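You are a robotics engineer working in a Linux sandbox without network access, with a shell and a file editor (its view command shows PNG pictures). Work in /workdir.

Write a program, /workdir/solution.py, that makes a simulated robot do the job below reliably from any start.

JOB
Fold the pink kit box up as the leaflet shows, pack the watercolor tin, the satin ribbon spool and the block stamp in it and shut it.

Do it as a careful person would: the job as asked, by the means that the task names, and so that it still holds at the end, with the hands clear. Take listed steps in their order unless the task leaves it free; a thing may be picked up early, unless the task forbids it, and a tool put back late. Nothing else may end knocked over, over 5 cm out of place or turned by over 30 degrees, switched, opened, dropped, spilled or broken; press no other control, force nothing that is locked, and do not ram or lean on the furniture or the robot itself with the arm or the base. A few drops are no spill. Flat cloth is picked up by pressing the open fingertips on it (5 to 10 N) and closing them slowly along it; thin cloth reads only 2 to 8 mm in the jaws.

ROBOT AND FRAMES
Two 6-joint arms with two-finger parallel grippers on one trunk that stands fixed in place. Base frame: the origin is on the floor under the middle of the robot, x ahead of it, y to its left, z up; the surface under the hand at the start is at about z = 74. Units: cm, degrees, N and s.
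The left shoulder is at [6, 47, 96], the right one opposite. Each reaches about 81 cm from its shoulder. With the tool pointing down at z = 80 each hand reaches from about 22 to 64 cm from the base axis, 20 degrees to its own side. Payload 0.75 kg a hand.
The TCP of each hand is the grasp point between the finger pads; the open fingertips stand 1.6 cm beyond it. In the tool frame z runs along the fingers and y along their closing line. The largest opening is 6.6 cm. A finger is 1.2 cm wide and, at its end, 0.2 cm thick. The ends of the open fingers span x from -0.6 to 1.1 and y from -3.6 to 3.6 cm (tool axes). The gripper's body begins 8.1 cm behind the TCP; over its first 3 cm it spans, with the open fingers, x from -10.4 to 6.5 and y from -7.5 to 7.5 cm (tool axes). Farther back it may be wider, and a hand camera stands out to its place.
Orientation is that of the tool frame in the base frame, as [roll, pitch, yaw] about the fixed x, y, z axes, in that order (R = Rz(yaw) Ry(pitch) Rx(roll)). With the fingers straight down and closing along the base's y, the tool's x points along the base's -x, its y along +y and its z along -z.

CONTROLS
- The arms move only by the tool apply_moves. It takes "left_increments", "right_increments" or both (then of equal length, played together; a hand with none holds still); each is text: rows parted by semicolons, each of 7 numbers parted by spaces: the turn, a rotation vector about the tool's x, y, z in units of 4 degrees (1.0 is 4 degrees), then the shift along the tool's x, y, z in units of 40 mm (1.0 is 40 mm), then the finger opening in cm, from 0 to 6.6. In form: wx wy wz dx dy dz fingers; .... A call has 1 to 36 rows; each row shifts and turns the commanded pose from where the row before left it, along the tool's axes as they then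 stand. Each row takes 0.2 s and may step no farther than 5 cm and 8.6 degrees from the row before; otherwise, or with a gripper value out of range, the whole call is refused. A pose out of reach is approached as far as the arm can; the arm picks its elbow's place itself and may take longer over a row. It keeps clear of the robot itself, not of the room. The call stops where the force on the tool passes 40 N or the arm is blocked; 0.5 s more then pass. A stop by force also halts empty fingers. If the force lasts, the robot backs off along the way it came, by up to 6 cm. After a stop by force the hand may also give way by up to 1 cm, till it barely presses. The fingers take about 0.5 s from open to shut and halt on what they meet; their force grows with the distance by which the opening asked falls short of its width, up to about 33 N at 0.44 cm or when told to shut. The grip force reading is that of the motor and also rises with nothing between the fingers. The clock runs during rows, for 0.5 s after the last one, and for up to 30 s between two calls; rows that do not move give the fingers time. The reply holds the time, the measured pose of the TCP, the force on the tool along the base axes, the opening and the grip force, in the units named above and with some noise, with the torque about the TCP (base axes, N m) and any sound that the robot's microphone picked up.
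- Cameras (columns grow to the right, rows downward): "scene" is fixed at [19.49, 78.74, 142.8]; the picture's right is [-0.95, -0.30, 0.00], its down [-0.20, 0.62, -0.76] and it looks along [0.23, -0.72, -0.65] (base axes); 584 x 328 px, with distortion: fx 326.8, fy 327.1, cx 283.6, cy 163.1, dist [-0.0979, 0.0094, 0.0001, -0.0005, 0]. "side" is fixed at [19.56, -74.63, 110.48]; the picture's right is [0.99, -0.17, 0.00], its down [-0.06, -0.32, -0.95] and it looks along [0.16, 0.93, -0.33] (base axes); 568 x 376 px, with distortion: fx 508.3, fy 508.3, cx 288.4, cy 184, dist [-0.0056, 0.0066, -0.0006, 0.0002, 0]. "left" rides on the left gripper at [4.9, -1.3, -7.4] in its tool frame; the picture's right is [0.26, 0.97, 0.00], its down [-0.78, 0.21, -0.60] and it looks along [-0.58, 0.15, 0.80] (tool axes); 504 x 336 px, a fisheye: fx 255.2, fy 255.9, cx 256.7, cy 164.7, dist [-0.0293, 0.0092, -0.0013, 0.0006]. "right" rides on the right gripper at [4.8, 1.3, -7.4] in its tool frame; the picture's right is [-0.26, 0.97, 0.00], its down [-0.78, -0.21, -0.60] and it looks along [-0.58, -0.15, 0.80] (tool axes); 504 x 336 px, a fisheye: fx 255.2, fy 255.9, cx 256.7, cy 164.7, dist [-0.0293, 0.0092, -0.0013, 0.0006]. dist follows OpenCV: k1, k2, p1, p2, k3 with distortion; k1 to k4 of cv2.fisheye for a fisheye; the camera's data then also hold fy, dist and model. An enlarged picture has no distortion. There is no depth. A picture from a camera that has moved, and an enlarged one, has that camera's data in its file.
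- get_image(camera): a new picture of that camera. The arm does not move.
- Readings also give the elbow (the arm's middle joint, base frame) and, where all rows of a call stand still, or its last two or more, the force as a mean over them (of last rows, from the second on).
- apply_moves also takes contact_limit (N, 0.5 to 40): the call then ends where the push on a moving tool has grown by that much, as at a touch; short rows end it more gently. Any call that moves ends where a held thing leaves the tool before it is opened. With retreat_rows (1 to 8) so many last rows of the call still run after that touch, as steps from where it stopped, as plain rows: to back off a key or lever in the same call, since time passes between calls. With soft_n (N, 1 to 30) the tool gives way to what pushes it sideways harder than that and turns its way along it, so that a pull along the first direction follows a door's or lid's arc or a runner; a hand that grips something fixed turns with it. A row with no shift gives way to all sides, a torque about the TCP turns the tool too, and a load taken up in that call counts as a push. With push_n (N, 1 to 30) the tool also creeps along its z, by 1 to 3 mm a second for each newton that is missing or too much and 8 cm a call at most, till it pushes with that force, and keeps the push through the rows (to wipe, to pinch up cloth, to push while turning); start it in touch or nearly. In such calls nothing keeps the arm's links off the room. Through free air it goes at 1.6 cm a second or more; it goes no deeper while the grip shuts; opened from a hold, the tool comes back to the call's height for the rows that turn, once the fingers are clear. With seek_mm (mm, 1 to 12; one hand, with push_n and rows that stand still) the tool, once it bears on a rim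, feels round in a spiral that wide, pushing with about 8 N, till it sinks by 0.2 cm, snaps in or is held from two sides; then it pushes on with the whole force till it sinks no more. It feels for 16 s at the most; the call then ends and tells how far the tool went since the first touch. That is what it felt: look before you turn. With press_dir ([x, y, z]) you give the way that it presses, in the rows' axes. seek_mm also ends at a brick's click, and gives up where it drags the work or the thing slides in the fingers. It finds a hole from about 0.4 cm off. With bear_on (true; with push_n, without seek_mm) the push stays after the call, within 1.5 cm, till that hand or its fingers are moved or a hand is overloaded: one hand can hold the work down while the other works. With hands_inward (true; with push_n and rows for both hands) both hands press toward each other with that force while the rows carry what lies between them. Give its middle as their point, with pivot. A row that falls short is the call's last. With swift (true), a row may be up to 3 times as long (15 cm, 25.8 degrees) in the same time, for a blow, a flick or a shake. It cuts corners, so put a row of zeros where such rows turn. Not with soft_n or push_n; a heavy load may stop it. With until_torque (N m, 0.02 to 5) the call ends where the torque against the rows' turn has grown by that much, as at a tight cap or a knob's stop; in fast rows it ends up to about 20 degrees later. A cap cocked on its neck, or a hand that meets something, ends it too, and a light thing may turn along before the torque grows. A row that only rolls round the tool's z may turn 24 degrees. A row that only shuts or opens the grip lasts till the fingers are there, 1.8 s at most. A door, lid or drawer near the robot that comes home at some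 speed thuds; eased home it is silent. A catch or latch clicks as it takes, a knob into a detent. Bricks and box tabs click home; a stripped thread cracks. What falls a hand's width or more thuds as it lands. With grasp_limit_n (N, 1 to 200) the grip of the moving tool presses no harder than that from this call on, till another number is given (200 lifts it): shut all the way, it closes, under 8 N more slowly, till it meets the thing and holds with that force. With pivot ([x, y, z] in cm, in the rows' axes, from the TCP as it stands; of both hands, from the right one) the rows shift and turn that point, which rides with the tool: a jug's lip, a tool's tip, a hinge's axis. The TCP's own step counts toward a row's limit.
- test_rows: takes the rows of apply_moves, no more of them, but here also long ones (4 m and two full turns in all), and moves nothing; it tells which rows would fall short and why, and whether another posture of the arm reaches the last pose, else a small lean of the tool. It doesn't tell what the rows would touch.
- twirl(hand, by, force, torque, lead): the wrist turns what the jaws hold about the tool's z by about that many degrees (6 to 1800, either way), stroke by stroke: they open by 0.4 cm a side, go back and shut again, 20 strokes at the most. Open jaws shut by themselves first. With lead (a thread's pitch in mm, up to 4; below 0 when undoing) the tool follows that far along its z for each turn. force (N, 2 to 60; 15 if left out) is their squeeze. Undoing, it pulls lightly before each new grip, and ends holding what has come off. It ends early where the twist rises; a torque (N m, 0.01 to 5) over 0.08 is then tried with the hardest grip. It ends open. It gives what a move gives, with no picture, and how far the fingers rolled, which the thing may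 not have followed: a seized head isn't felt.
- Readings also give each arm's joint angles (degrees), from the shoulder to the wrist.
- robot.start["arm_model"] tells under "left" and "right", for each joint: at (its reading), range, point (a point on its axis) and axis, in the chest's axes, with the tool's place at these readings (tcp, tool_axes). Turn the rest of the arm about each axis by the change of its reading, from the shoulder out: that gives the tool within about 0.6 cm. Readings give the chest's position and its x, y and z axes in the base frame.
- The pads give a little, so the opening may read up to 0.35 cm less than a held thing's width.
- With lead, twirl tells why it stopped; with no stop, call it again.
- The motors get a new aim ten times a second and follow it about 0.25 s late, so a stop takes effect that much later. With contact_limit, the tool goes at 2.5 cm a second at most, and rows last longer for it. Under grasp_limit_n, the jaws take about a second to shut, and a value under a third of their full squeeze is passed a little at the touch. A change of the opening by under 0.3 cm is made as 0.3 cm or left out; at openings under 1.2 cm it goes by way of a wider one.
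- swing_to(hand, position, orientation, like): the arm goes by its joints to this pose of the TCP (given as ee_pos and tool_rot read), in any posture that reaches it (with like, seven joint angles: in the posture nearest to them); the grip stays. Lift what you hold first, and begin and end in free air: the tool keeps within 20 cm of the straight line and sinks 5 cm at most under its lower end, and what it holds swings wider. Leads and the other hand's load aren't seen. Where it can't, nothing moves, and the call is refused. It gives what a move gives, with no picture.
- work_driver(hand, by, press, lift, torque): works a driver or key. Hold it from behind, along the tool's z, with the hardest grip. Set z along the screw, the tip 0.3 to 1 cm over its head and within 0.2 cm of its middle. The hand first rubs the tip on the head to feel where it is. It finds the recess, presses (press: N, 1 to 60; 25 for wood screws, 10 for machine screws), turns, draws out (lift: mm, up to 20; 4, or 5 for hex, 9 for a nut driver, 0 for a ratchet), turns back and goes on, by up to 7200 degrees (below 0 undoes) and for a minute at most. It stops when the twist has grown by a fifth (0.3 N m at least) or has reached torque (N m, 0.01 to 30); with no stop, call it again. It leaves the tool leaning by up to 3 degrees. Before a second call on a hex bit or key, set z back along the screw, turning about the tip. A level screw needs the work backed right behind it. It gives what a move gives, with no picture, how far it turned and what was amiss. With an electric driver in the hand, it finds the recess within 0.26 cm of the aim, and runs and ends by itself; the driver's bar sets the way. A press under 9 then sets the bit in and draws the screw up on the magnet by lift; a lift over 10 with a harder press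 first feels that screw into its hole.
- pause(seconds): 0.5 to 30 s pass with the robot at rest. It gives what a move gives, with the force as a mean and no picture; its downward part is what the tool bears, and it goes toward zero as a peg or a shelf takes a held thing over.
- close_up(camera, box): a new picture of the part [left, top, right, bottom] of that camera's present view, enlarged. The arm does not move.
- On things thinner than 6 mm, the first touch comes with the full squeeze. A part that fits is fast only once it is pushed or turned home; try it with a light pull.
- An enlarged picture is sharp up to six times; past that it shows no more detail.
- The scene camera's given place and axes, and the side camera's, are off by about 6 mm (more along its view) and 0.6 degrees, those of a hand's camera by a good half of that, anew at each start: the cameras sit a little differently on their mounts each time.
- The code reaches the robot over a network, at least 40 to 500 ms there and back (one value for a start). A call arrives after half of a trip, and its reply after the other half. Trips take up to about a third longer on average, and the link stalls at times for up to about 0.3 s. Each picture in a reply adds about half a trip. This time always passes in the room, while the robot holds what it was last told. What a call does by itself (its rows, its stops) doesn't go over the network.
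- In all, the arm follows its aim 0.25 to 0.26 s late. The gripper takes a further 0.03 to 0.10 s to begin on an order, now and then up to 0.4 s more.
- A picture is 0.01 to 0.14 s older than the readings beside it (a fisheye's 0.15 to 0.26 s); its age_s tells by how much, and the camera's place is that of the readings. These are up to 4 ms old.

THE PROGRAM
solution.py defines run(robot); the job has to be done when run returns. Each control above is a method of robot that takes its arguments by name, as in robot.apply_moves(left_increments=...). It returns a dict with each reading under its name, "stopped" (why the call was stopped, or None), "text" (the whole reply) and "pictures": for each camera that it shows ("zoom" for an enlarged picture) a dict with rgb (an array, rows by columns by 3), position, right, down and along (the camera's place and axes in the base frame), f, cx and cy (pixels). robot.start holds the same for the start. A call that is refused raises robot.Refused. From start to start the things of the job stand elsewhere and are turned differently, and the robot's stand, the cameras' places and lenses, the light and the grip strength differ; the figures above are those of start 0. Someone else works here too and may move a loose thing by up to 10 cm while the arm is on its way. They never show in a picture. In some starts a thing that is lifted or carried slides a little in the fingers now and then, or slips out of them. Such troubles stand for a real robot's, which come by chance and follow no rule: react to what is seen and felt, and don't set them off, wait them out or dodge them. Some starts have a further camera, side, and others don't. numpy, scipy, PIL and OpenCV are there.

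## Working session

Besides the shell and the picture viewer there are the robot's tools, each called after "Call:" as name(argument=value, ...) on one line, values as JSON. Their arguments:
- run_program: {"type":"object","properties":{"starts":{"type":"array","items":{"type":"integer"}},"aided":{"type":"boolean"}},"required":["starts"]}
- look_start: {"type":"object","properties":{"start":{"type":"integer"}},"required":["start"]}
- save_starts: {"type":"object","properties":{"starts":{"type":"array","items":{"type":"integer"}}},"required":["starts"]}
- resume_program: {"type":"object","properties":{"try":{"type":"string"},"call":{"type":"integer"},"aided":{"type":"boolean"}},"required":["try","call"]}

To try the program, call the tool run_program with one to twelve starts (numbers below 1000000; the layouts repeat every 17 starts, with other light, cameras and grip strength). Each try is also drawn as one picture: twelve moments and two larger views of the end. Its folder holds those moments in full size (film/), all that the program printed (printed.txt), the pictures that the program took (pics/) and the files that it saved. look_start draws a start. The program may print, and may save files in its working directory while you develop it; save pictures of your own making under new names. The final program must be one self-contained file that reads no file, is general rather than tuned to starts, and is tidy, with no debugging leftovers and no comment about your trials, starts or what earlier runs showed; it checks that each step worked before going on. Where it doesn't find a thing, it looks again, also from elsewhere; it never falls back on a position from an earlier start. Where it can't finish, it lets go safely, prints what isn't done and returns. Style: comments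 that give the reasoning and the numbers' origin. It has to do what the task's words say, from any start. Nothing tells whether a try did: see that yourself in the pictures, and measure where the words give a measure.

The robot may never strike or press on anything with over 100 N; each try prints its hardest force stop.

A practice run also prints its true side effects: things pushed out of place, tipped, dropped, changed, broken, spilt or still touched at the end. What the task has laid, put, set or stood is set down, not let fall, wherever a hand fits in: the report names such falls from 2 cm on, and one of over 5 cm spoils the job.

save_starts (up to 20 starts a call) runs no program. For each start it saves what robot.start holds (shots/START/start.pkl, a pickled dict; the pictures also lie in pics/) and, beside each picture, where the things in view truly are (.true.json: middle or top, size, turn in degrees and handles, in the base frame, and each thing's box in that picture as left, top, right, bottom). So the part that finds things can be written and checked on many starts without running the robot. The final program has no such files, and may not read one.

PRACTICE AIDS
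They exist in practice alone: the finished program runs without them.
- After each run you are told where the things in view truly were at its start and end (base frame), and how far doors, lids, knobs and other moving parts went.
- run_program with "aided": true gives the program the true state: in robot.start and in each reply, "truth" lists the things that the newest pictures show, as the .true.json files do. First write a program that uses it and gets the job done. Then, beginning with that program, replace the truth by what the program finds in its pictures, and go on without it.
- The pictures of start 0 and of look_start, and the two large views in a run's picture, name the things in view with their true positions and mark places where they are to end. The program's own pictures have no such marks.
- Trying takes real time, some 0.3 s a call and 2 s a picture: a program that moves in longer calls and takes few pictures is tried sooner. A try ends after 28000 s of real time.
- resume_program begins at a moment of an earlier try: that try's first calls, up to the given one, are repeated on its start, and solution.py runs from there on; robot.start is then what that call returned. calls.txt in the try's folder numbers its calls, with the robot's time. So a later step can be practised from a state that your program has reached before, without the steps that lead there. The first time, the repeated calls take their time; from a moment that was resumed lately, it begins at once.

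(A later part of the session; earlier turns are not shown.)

```bash
cd /workdir && ls && wc -l src/*.py dev/*.py && cat build.sh go.sh m.sh && cat src/a_base.py src/b_model.py
```

```text
build.sh
dev
go.sh
keep
m.sh
pics
runs
shots
solution.py
src
start0
   197 src/a_base.py
   103 src/b_model.py
   137 src/c_arm.py
   278 src/d_track.py
    76 src/d_x_things.py
   147 src/e_bot.py
   347 src/f_fold.py
    96 src/g_pack.py
    22 dev/an_cal.py
    34 dev/an_cal2.py
    27 dev/an_cal3.py
     9 dev/an_k.py
    14 dev/body.py
     1 dev/cfg.py
    27 dev/common.py
    54 dev/dry.py
    14 dev/fing0.py
    61 dev/fing1.py
    52 dev/fit0.py
    16 dev/geo0.py
    38 dev/holdopt.py
    92 dev/hook.py
    13 dev/it0.py
    12 dev/it1.py
    11 dev/lay.py
    15 dev/mont.py
    17 dev/plan_view.py
    30 dev/reach_w.py
    31 dev/reach_w2.py
    30 dev/reach_w3.py
    14 dev/rect0.py
    14 dev/v0.py
    19 dev/v1.py
    31 dev/x1.py
    28 dev/x2.py
    18 dev/x3.py
    28 dev/x4.py
    48 dev/x5.py
    28 dev/x6.py
    51 dev/x_cal.py
    93 dev/y1.py
    38 dev/y2.py
    28 dev/y2_roll.py
  2439 total
#!/bin/bash
# usage: build.sh [dev files...]   (no arguments: the final program)
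cd /workdir; if [ $# -gt 0 ]; then cat src/*.py dev/hook.py "$@" > solution.py; else cat src/*.py > solution.py; fi
python3 -m py_compile solution.py && rm -rf __pycache__
#!/bin/bash
# go.sh "devfiles" [run mark|- -] [to]: builds a staged experiment and dry-runs it (NODRY=1 skips that)
cd /workdir
if [ "$2" = "-" ] || [ -z "$2" ]; then F=None; else F="('$2', '$3')"; fi
if [ -z "$4" ]; then T=None; else T="'$4'"; fi
echo "FROM = $F; TO = $T" > dev/cfg.py; ./build.sh dev/cfg.py $1 && { [ -n "$NODRY" ] || python3 dev/dry.py ${START:-7}; }
[ "$F" != None ] && grep "MARK $3 " runs/$2/printed.txt | cut -c1-40; true
#!/bin/bash
# montage of the newest run's snaps: m.sh [cols] [width] [pattern]
cd /workdir; R=${RUN:-$(ls -d runs/* | tail -1)}; rm -f pics/m.png; F=$(ls $R/s/*.png 2>/dev/null | grep -E "${3:-.}"); [ -z "$F" ] && { echo none; exit; }; python3 dev/mont.py pics/m.png ${1:-3} ${2:-500} $F
import re

import numpy as np
import cv2
from scipy.spatial.transform import Rotation
from scipy.optimize import least_squares
from scipy.ndimage import map_coordinates


# ---------------------------------------------------------------- geometry (cm, degrees)

def vec(*x):
    return np.array(x, float)


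def unit(v):
    v = np.asarray(v, float)
    return v / max(np.linalg.norm(v), 1e-12)


def rot(axis, deg):
    return cv2.Rodrigues(unit(axis) * np.radians(deg))[0]


def rotvec(R):
    return np.degrees(Rotation.from_matrix(R).as_rotvec())


def from_rotvec(w):
    return cv2.Rodrigues(np.radians(np.asarray(w, float)))[0]


def frame(R=None, p=(0, 0, 0)):
    T = np.eye(4)
    if R is not None:
        T[:3, :3] = R
    T[:3, 3] = p
    return T


def inv(T):
    return frame(T[:3, :3].T, -T[:3, :3].T @ T[:3, 3])


def apply(T, pts):
    return np.asarray(pts, float) @ T[:3, :3].T + T[:3, 3]


def turn_about(point, axis, deg):
    R = rot(axis, deg)
    return frame(R, np.asarray(point, float) - R @ point)


def twist(x):
    """Frame from a shift (x[:3]) and a rotation vector (x[3:6])."""
    return frame(from_rotvec(x[3:6]), x[:3])


def untwist(T):
    return np.r_[T[:3, 3], rotvec(T[:3, :3])]


def blend(A, B, s):
    w = rotvec(A[:3, :3].T @ B[:3, :3])
    return frame(A[:3, :3] @ from_rotvec(w * s), A[:3, 3] + s * (B[:3, 3] - A[:3, 3]))


def gap_between(A, B):
    """Distance and angle between two poses."""
    return np.linalg.norm(A[:3, 3] - B[:3, 3]), np.linalg.norm(rotvec(A[:3, :3].T @ B[:3, :3]))


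def shifted(T, d):
    return frame(T[:3, :3], T[:3, 3] + d)


def flat_pose(x, y, z, yaw):
    return frame(rot(Z, yaw), (x, y, z))


def yaw_of(T):
    return np.degrees(np.arctan2(T[1, 0], T[0, 0]))


def wrap(deg, period=360.0):
    return (deg + period / 2) % period - period / 2


X, Y, Z = np.eye(3)


# ---------------------------------------------------------------- cameras

class Picture:
    """A picture with its lens; pose takes camera axes (right, down, along) to the base frame."""

    def __init__(self, data):
        self.rgb = np.asarray(data["rgb"])
        self.h, self.w = self.rgb.shape[:2]
        u, _, vt = np.linalg.svd(np.array([data["right"], data["down"], data["along"]], float).T)
        self.pose = frame(u @ vt, data["position"])
        self.f = vec(data["f"], data.get("fy", data["f"]))
        self.c = vec(data["cx"], data["cy"])
        self.fisheye = data.get("model") == "fisheye"
        self.dist = np.array(data["dist"], float) if data.get("dist") is not None else None

    def project(self, pts, pose=None):
        """Pixels of points; those behind the lens or past its valid field land far outside."""
        P = apply(inv(self.pose if pose is None else pose), pts)
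        rho = np.maximum(np.hypot(P[..., 0], P[..., 1]), 1e-9)
        theta = np.arctan2(rho, P[..., 2])
        if self.fisheye:
            k, t2 = self.dist, theta ** 2
            xy = P[..., :2] * (theta * (1 + t2 * (k[0] + t2 * (k[1] + t2 * (k[2] + t2 * k[3])))) / rho)[..., None]
        else:
            xy = P[..., :2] / np.maximum(P[..., 2:], 1e-3)
            if self.dist is not None:
                xy = self._distort(np.clip(xy, -1.6, 1.6))
        return np.where((theta < 1.4)[..., None], xy * self.f + self.c, -1e4)

    def _distort(self, xy):
        k1, k2, p1, p2, k3 = self.dist
        x, y = xy[..., 0], xy[..., 1]
        r2 = x * x + y * y
        g = 1 + r2 * (k1 + r2 * (k2 + r2 * k3))
        return np.stack([x * g + 2 * p1 * x * y + p2 * (r2 + 2 * x * x),
                         y * g + p1 * (r2 + 2 * y * y) + 2 * p2 * x * y], -1)

    def rays(self, px, pose=None):
        xy = (np.asarray(px, float) - self.c) / self.f
        if self.fisheye:
            rho = np.maximum(np.hypot(xy[..., 0], xy[..., 1]), 1e-9)
            k, theta = self.dist, rho.copy()
            for _ in range(8):
                t2 = theta ** 2
                theta = rho / (1 + t2 * (k[0] + t2 * (k[1] + t2 * (k[2] + t2 * k[3]))))
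            d = np.concatenate([xy * (np.sin(theta) / rho)[..., None], np.cos(theta)[..., None]], -1)
        else:
            und = xy.copy()
            if self.dist is not None:
                for _ in range(12):
                    und += xy - self._distort(und)
            d = np.concatenate([und, np.ones_like(und[..., :1])], -1)
            d /= np.linalg.norm(d, axis=-1, keepdims=True)
        return d @ (self.pose if pose is None else pose)[:3, :3].T

    def inside(self, px, margin=2):
        return ((px[..., 0] >= margin) & (px[..., 0] <= self.w - 1 - margin) &
                (px[..., 1] >= margin) & (px[..., 1] <= self.h - 1 - margin))


# ---------------------------------------------------------------- arm kinematics

class Chain:
    """The six working joints of an arm (the model's third joint is fixed), in the base frame."""
    USED = [0, 1, 3, 4, 5, 6]

    def __init__(self, start, side):
        m = start["arm_model"][side]
        chest = frame(np.array(start["chest axes"], float).T, start["chest position"])
        self.q0 = np.array(m["at"], float)[self.USED]
        self.lo, self.hi = np.array(m["range"], float)[self.USED].T
        self.points = apply(chest, np.array(m["point"], float)[self.USED])
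        self.axes = np.array([unit(chest[:3, :3] @ m["axis"][i]) for i in self.USED])
        u, _, vt = np.linalg.svd(np.array(m["tool_axes"], float).T)
        self.tool0 = chest @ frame(u @ vt, m["tcp"])

    def links(self, q):
        """Tool pose, and each joint's point and axis."""
        T, points, axes = np.eye(4), [], []
        for p, a, d in zip(self.points, self.axes, np.asarray(q) - self.q0):
            points.append(apply(T, p))
            axes.append(T[:3, :3] @ a)
            T = T @ turn_about(p, a, d)
        return T @ self.tool0, np.array(points), np.array(axes)

    def fk(self, q):
        return self.links(q)[0]

    def jacobian(self, q):
        """Tool pose and its change (cm, degrees; base axes) for a degree of each joint."""
        T, points, axes = self.links(q)
        return T, np.vstack([np.radians(np.cross(axes, T[:3, 3] - points)).T, axes.T])

    def ik(self, goal, q, steps=30):
        """Joints nearest to q that reach goal, and the remaining miss (cm; a degree counts 0.2)."""
        q = np.array(q, float)
        weight = vec(1, 1, 1, 0.2, 0.2, 0.2)
        for _ in range(steps):
            T, J = self.jacobian(q)
            e = weight * np.r_[goal[:3, 3] - T[:3, 3], rotvec(goal[:3, :3] @ T[:3, :3].T)]
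            if np.linalg.norm(e) < 2e-3:
                break
            J = J * weight[:, None]
            dq = np.linalg.solve(J.T @ J + 1e-5 * np.eye(6), J.T @ e)
            q = np.clip(q + dq / max(1.0, np.abs(dq).max() / 20), self.lo, self.hi)
        return q, np.linalg.norm(e)


# ---------------------------------------------------------------- the kit box
# Box frame: origin in the middle of the floor panel, in the board's middle plane; x (u) across
# the blank, y (v) toward the lid, z up. Sizes are those of the die-cut, measured on the flat blank.

HALF = 0.14                    # half the board's thickness
SIDE_U, WALL_V, EAR_V, HEIGHT = 8.65, 7.65, 7.33, 6.3
LID_U, LID_LEN, ROLL = 8.22, 14.3, 0.67


class Panel:
    """Outline in the flat blank, starting with the two ends of the hinge; cut lists the free edges."""

    def __init__(self, parent, hinge, axis, outline, creases=()):
        self.parent, self.hinge, self.axis = parent, vec(*hinge, 0), np.asarray(axis, float)
        self.outline = np.array(outline, float)
        self.cut = [i for i in range(1, len(outline)) if i not in creases]


def make_panels():
    def mirrored(half):
        return [(-half[0][0], half[0][1])] + half + [(-u, v) for u, v in half[:0:-1]]

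    top = WALL_V + HEIGHT
    p = {"floor": Panel(None, (0, 0), Z, mirrored([(SIDE_U, -WALL_V), (SIDE_U, WALL_V)]), (1, 2, 3))}
    for s, n in ((-1, "L"), (1, "R")):
        p["side" + n] = Panel("floor", (s * SIDE_U, 0), -s * Y, [
            (s * SIDE_U, -EAR_V), (s * SIDE_U, EAR_V), (s * 14.88, EAR_V), (s * 14.88, -EAR_V)], (1, 3))
        for e, m in ((-1, "front"), (1, "back")):
            p[m + "ear" + n] = Panel("side" + n, (s * 11.8, e * EAR_V), e * X, [(s * u, e * v) for u, v in [
                (8.92, EAR_V), (14.72, EAR_V), (14.72, 11.3), (13.72, 13.22), (8.92, 13.22)]])
    p["front"] = Panel("floor", (0, -WALL_V), -X, mirrored([(8.72, -WALL_V), (8.72, -top)]), (2,))
    p["rim"] = Panel("front", (0, -top), -X, mirrored([(8.35, -top), (8.35, -top - ROLL)]), (2,))
    p["inner"] = Panel("rim", (0, -top - ROLL), -X, mirrored([
        (8.35, -top - ROLL), (8.1, -20.6), (6.5, -20.6), (6.3, -20.87), (3.2, -20.87), (3.0, -20.6)]))
    p["back"] = Panel("floor", (0, WALL_V), X, mirrored([(8.62, WALL_V), (8.62, top)]), (2,))
    p["lid"] = Panel("back", (0, top), X, mirrored([(LID_U, top), (LID_U, top + LID_LEN)]), (1, 2, 3))
    for s, n in ((-1, "L"), (1, "R")):
        p["wing" + n] = Panel("lid", (s * LID_U, 21), -s * Y, [(s * u, v) for u, v in [
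            (LID_U, 14.63), (LID_U, 27.55), (13.65, 25.5), (13.65, 20.7), (12.6, 18.8), (11.4, 17.0),
            (10.25, 15.6), (9.1, 14.8)]])
    p["flap"] = Panel("lid", (0, top + LID_LEN), X, mirrored([(7.7, top + LID_LEN), (6.57, 33.7)]))
    return p


PANELS = make_panels()
HINGES = [n for n in PANELS if n != "floor"]


def panel_frames(angles):
    """For each panel the frame that takes flat-blank points to the box frame."""
    frames = {"floor": np.eye(4)}
    for n in HINGES:
        p = PANELS[n]
        frames[n] = frames[p.parent] @ turn_about(p.hinge, p.axis, angles[n])
    return frames


def in_polygon(poly, pts):
    x, y = pts[:, 0, None], pts[:, 1, None]
    a, b = poly, np.roll(poly, -1, 0)
    crossing = (a[:, 1] > y) != (b[:, 1] > y)
    at = a[:, 0] + (y - a[:, 1]) * (b[:, 0] - a[:, 0]) / np.where(b[:, 1] == a[:, 1], 1e-9, b[:, 1] - a[:, 1])
    return (crossing & (x < at)).sum(1) % 2 == 1


def first_panel(frames, origin, dirs):
    """Distance along each ray (box frame) to the first panel; infinite where it meets none."""
    best = np.full(len(dirs), np.inf)
    for n, p in PANELS.items():
        back = inv(frames[n])
        o, d = apply(back, origin), dirs @ back[:3, :3].T
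        t = (np.sign(o[2]) * HALF - o[2]) / np.where(np.abs(d[:, 2]) < 1e-6, 1e-6, d[:, 2])
        hit = (t > 0) & (t < best) & in_polygon(p.outline, o[:2] + d[:, :2] * t[:, None])
        best[hit] = t[hit]
    return best


def edge_samples(spacing=0.5):
    """Points along all edges: panel index, flat position, outward normal, and face (a cut edge
    has an entry for each of its two faces, -1 and 1; a crease has one, 0)."""
    out = []
    for i, p in enumerate(PANELS.values()):
        poly = p.outline
        turn = np.sign(np.sum(poly[:, 0] * np.roll(poly[:, 1], -1) - poly[:, 1] * np.roll(poly[:, 0], -1)))
        for k in range(len(poly)):
            a, b = poly[k], poly[(k + 1) % len(poly)]
            count = int(np.linalg.norm(b - a) / spacing)
            t = unit(b - a)
            out += [(i, *(a + (b - a) * (j + 0.5) / count), 0, turn * t[1], -turn * t[0], 0, face)
                    for j in range(count) for face in ((-1, 1) if k in p.cut else (0,))]
    a = np.array(out, float)
    return a[:, 0].astype(int), a[:, 1:4], a[:, 4:7], a[:, 7]


EDGE_PANEL, EDGE_POINT, EDGE_NORMAL, EDGE_FACE = edge_samples()


def place(frames, panel, pts):
    """Flat-blank points of the given panels in the box frame."""
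    T = np.array([frames[n] for n in PANELS])[panel]
    return np.einsum("nij,nj->ni", T[:, :3, :3], pts) + T[:, :3, 3]
```

```bash
cd /workdir && cat src/c_arm.py src/e_bot.py
```

```text
# ---------------------------------------------------------------- one arm: where it is, how to aim it

DOWN = np.diag([-1.0, 1.0, -1.0])      # fingers down, closing along the base's y
TIP = vec(0.33, 0, 1.6)                # middle of the fingers' end edge, in the tool frame
OPEN = 6.6
STIFFNESS = vec(0.85, 4.0, 4.0, 1.3, 0.7, 0.18)      # N m for a degree that a joint trails its command


class Trouble(Exception):
    """The job cannot go on."""


class Slipped(Trouble):
    """A carried thing has left the fingers."""


def gravity_torque(tool, points, axes):
    """N m on each joint, from rough link masses (kg); the filters scale it to the real arm."""
    masses = [(1, 0.8, 0.3 * points[1] + 0.7 * points[2]), (2, 0.32, (points[2] + points[3]) / 2),
              (3, 0.41, (points[3] + points[4]) / 2), (4, 0.12, (points[4] + points[5]) / 2),
              (5, 0.6, apply(tool, (-1.5, 0, -11)))]
    lever = np.zeros((6, 3))
    for link, m, p in masses:
        lever[:link + 1] += m * (p - points[:link + 1])
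    return -0.0981 * (axes[:, 0] * lever[:, 1] - axes[:, 1] * lever[:, 0])


def carried(r):
    """Takes a shift and turn about a point to the shift and turn of the point r away from it."""
    K = np.eye(6)
    K[:3, 3:] = np.radians(np.cross(np.eye(3), r)).T
    return K


def nudged(T, e):
    """T shifted by e[:3] and turned by e[3:] about its own origin, in base axes."""
    return frame(from_rotvec(e[3:6]) @ T[:3, :3], T[:3, 3] + e[:3])


class Arm:
    """Two linear models stand between a wish and a command, both learnt while working.

    The true hand differs from its reading by offsets of the tool, the foot and the joints and by
    flex under weight (`offsets`, kept by the Tracker). The reading trails the command by each
    joint's friction, by sag and by what is unknown of the first command (`lag`, kept here).
    """
    OFFSET_SD = np.r_[0.4, 0.4, 0.4, 0.7, 0.7, 3.0, 0.4, 0.4, 0.4, 0.4, 0.4, 0.4,
                      0.8, 0.8, 0.8, 2.0, 2.0, 0.1, 0.2, 0.8, 0.8, 0.5]

    def __init__(self, start, side):
        self.side, self.chain = side, Chain(start, side)
        self.offsets = np.zeros(len(self.OFFSET_SD))
        self.mount = np.eye(4)          # error of the camera's seat, in the tool frame
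        self.q = self.chain.q0
        self.update(start)
        self.gap = OPEN
        self.friction = np.zeros(6)     # the side of its dead band that each joint is on, -1 to 1
        # Dead bands (degrees), first command's error, sag (degrees per N m), local bias.
        self.lag = np.r_[0.07, 0.9, 0.5, 0.28, 0.27, 0.24, 0, 0, 0.8, 0, 0, 0, 0.16, 0.08, 0.8, 0.8, 0, np.zeros(6)]
        self.lag_cov = np.diag(np.r_[0.04, 0.15, 0.15, 0.08, 0.08, 0.06, 0.2, 0.2, 0.4, 0.8, 0.8, 0.3,
                                     0.05, 0.1, 0.6, 0.6, 1.0, [0.1] * 6] ** 2)
        self.cmd, self.q_cmd, self.q_wish = self.read.copy(), self.q.copy(), self.q.copy()
        self.anchor = self.read[:3, 3].copy()
        self.wish = self.true()
        self.touching = False
        self.load = np.zeros(6)         # what the tool is asked to exert: N and N cm about the TCP
        self.lead = np.zeros(6)         # the joints' lead that exerts it

    def update(self, reply):
        s = self.side
        self.read = frame(Rotation.from_euler("xyz", reply[s + "_tool_rot"], degrees=True).as_matrix(),
                          reply[s + "_ee_pos"])
        self.q = self.chain.ik(self.read, np.array(reply[s + "_joint angles"])[Chain.USED], 3)[0]
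        self.opening = reply[s + "_finger_gap"]
        self.force = np.array(reply[s + "_force"], float)

    def offset_basis(self, q):
        T, J = self.chain.jacobian(q)
        g = gravity_torque(*self.chain.links(q))
        return np.hstack([np.kron(np.eye(2), T[:3, :3]), carried(T[:3, 3] - self.chain.points[1]),
                          J[:, :5], (J * g)[:, 1:]])

    def true(self):
        """Where the tool truly is."""
        return nudged(self.read, self.offset_basis(self.q) @ self.offsets)

    def solve(self, pose, q):
        """Joint readings at which the tool truly has this pose, and the miss."""
        for _ in range(2):
            e = self.offset_basis(q) @ self.offsets
            q, miss = self.chain.ik(frame(from_rotvec(-e[3:]) @ pose[:3, :3], pose[:3, 3] - e[:3]), q)
        return q, miss

    def lag_basis(self, q, friction):
        T, J = self.chain.jacobian(q)
        g = gravity_torque(*self.chain.links(q))
        soft_inverse = np.linalg.solve(J.T @ J + 2e-3 * np.eye(6), J.T)
        return np.hstack([-np.diag(friction), soft_inverse @ carried(T[:3, 3] - self.anchor),
                          np.diag(g)[:, 1:], np.eye(6)])

    def row(self, pose, gap, load):
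        """The row that brings the tool truly to pose; commands lead by the lag and by the load."""
        q, miss = self.solve(pose, self.q_wish)
        if miss > 0.3:
            raise Trouble("the %s hand cannot reach %s" % (self.side, np.round(pose[:3, 3], 1)))
        step = q - self.q_wish
        lead = self.chain.jacobian(q)[1].T @ (load * vec(1, 1, 1, *[np.pi / 180] * 3)) * 0.573 / STIFFNESS
        self.friction = np.clip(self.friction + (step + 0.2 * (lead - self.lead)) / 0.12, -1, 1)
        self.load, self.lead = load, lead
        self.lag_cov[17:, 17:] += np.eye(6) * 0.0012 * np.abs(step).max()
        self.q_cmd = q + lead - self.lag_basis(q, self.friction) @ self.lag
        new = self.chain.fk(self.q_cmd)
        x = untwist(inv(self.cmd) @ new)
        x /= max(1.0, np.linalg.norm(x[:3]) / 4.9, np.linalg.norm(x[3:]) / 8.5)
        self.cmd, self.q_wish, self.wish, self.gap = self.cmd @ twist(x), q, pose, gap
        return " ".join("%.5f" % v for v in (*x[3:] / 4, *x[:3] / 4, gap))

    def learn_lag(self):
        """After a move through free air, the lag that was left tells the model's terms."""
        H = self.lag_basis(self.q, self.friction)
        noise = np.diag(0.07 ** 2 + ((1 - np.abs(self.friction)) * self.lag[:6]) ** 2)
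        K = self.lag_cov @ H.T @ np.linalg.inv(H @ self.lag_cov @ H.T + noise)
        self.lag = self.lag + K @ (self.q - self.q_cmd - H @ self.lag)
        self.lag_cov = self.lag_cov - K @ H @ self.lag_cov

    def restart(self, at):
        """A stop makes the pose that was measured then the new command."""
        self.cmd, self.anchor = at.copy(), at[:3, 3].copy()
        self.lag[6:12] = self.lag_cov[6:12, :] = self.lag_cov[:, 6:12] = 0
        self.lag_cov[6:12, 6:12] = np.diag([0.3, 0.3, 0.5, 1, 1, 1])

    def give_up(self):
        """The wish becomes the pose where the tool is, with no load."""
        self.q_cmd, self.q_wish, self.wish = self.q.copy(), self.q.copy(), self.true()
        self.load, self.lead = np.zeros(6), np.zeros(6)


# ---------------------------------------------------------------- moving and looking

def lean_and_twist(R):
    """An orientation as a lean of the fingers from straight down (rotation vector) after a twist."""
    axis = np.cross(-Z, R[:, 2])
    lean = unit(axis) * np.degrees(np.arctan2(np.linalg.norm(axis), -R[2, 2]))
    return np.r_[lean, yaw_of(from_rotvec(-lean) @ R @ DOWN.T)]


class Path:
    """Rows for one hand, 0.2 s apart: true poses, openings, and the load that the tool exerts."""

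    def __init__(self, arm):
        self.arm, self.rows = arm, []
        self.pose, self.gap, self.load = arm.wish, arm.gap, arm.load

    def to(self, pose, speed=14.0, spin=35.0, push=None, at=TIP, gap=None, rows=1):
        """The tool's point `at` goes straight (cm/s, degrees/s), and ends pushing with `push` (N)."""
        a, b = (np.r_[apply(T, at), lean_and_twist(T[:3, :3])] for T in (self.pose, pose))
        n = max(int(max(np.linalg.norm((b - a)[:3]) / speed, np.linalg.norm((b - a)[3:]) / spin) / 0.2) + 1, rows)
        load = np.zeros(6) if push is None else np.r_[push, np.cross(pose[:3, :3] @ at, push)]
        gap = self.gap if gap is None else gap
        for s in np.arange(1, n + 1) / n:
            x = a + s * (b - a)         # never through a twist of 180 degrees, where the wrist ends
            T = frame(from_rotvec(x[3:6]) @ rot(Z, x[6]) @ DOWN, x[:3]) @ frame(p=-at)
            self.rows.append((T, self.gap + s * (gap - self.gap), self.load + s * (load - self.load)))
        self.pose, self.gap, self.load = pose, gap, load
        return self

    def through(self, poses, speed=4.0, spin=30.0):
        for pose in poses:
            self.to(pose, speed, spin)
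        return self

    def over(self, pose, height, gap=None):
        """Up to that height of the fingertips, across, and down to pose."""
        def raised(T):
            return shifted(T, max(TABLE_Z + height - apply(T, TIP)[2], 0) * Z)
        return self.to(raised(self.pose)).to(raised(pose), gap=gap).to(pose, 10)

    def by(self, shift, speed=10.0):
        return self.to(shifted(self.pose, shift), speed)

    def grip(self, gap, rows=0):
        self.gap = gap
        return self.wait(rows)

    def wait(self, rows):
        self.rows += [(self.pose, self.gap, self.load)] * rows
        return self


def tool(point, z, y, finger=0.0):
    """Tool pose with the fingers along z, closing as nearly along y as can be, and their end at point.
    finger is the place along the closing line of the fingertip that is meant (0: their middle)."""
    z = unit(z)
    y = unit(y - z * np.dot(y, z))
    R = np.column_stack([np.cross(y, z), y, z])
    return frame(R, point - R @ (TIP + finger * Y))


def hand(point, z, y, finger=0.0):
    """As tool(), but where the 0.96 cm long end edge slants, its lower corner has the point's height."""
    T = tool(point, z, y, finger)
    return shifted(T, 0.48 * abs(T[2, 0]) * Z)


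def leaning(deg, toward):
    """The fingers' direction when the hand leans from the upright toward that level direction."""
    return -np.cos(np.radians(deg)) * Z - np.sin(np.radians(deg)) * unit(toward)


def cis(deg):
    return np.cos(np.radians(deg)), np.sin(np.radians(deg))


class Bot:
    def __init__(self, robot):
        self.robot = robot
        self.arms = {side: Arm(robot.start, side) for side in ("left", "right")}
        self.left, self.right = self.arms["left"], self.arms["right"]
        self.track = Tracker(self.arms)
        self.heard = ""
        self.first = {name: View(data, name, self.arms.get(name)) for name, data in robot.start["pictures"].items()}

    def call(self, name, **arguments):
        reply = getattr(self.robot, name)(**arguments)
        self.heard += "".join(re.findall("heard:.*", reply["text"]))
        if "left_ee_pos" in reply:
            for arm in self.arms.values():
                arm.update(reply)
        return reply

    def play(self, *paths, free=True, carrying=False, **options):
        """Runs the paths together. free: the hands end in free air, so that their lag can be learnt."""
        count = max(len(p.rows) for p in paths)
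        for p in paths:
            p.wait(count - len(p.rows))
            if not p.arm.touching:
                p.arm.q_wish = p.arm.q
        done, playing = 0, list(paths)
        while done < count:
            part = range(done, done + -(-(count - done) // -(-(count - done) // 36)))
            before = {arm: arm.read for arm in self.arms.values()}
            rows = {p.arm.side + "_increments": ";".join(p.arm.row(*p.rows[i]) for i in part) for p in playing}
            reply = self.call("apply_moves", **rows, **options)
            short = re.search(".*out of reach.*", reply["text"])
            done, why = part.stop, short.group() if short else reply["stopped"]
            if not why:
                continue
            idle = [arm for arm in before if all(p.arm is not arm for p in paths)]
            for arm in before:
                arm.restart(before[arm] if arm in idle else arm.read)
            row = re.search(r"row (\d+)", why)
            lost = row and "left the tool" in why
            if carrying or not lost:        # card that gives way in the fingers ends a call too
                for p in paths:
                    p.arm.give_up()
                raise (Slipped if lost else Trouble)("a move was stopped: " + why)
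            done = min(part.start + int(row.group(1)), count - 2)
            playing = list(paths) + [Path(arm).wait(count) for arm in idle]
        for p in paths:
            p.arm.touching = not free
            if free:
                p.arm.learn_lag()
        return reply

    def settle(self, arm, pose=None, within=0.08, tries=4):
        """Small moves through free air until the fingertips are where they are wished."""
        pose = arm.wish if pose is None else pose
        for _ in range(tries):
            if np.linalg.norm(apply(arm.true(), TIP) - apply(pose, TIP)) < within:
                break
            self.play(Path(arm).to(pose).wait(1))

    def picture(self, name):
        return View(self.call("get_image", camera=name)["pictures"][name], name, self.arms.get(name))

    def zoom(self, name, points):
        """An enlarged picture of a fixed camera that holds these points."""
        full = self.first[name]
        px = full.project(points)
        lo = np.clip(px.min(0) - 4, 0, (full.w - 20, full.h - 20))
        box = [float(v) for v in (*lo, *np.clip(px.max(0) + 4, lo + 19, (full.w, full.h)))]
        return View(self.call("close_up", camera=name, box=box)["pictures"]["zoom"], name)
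```

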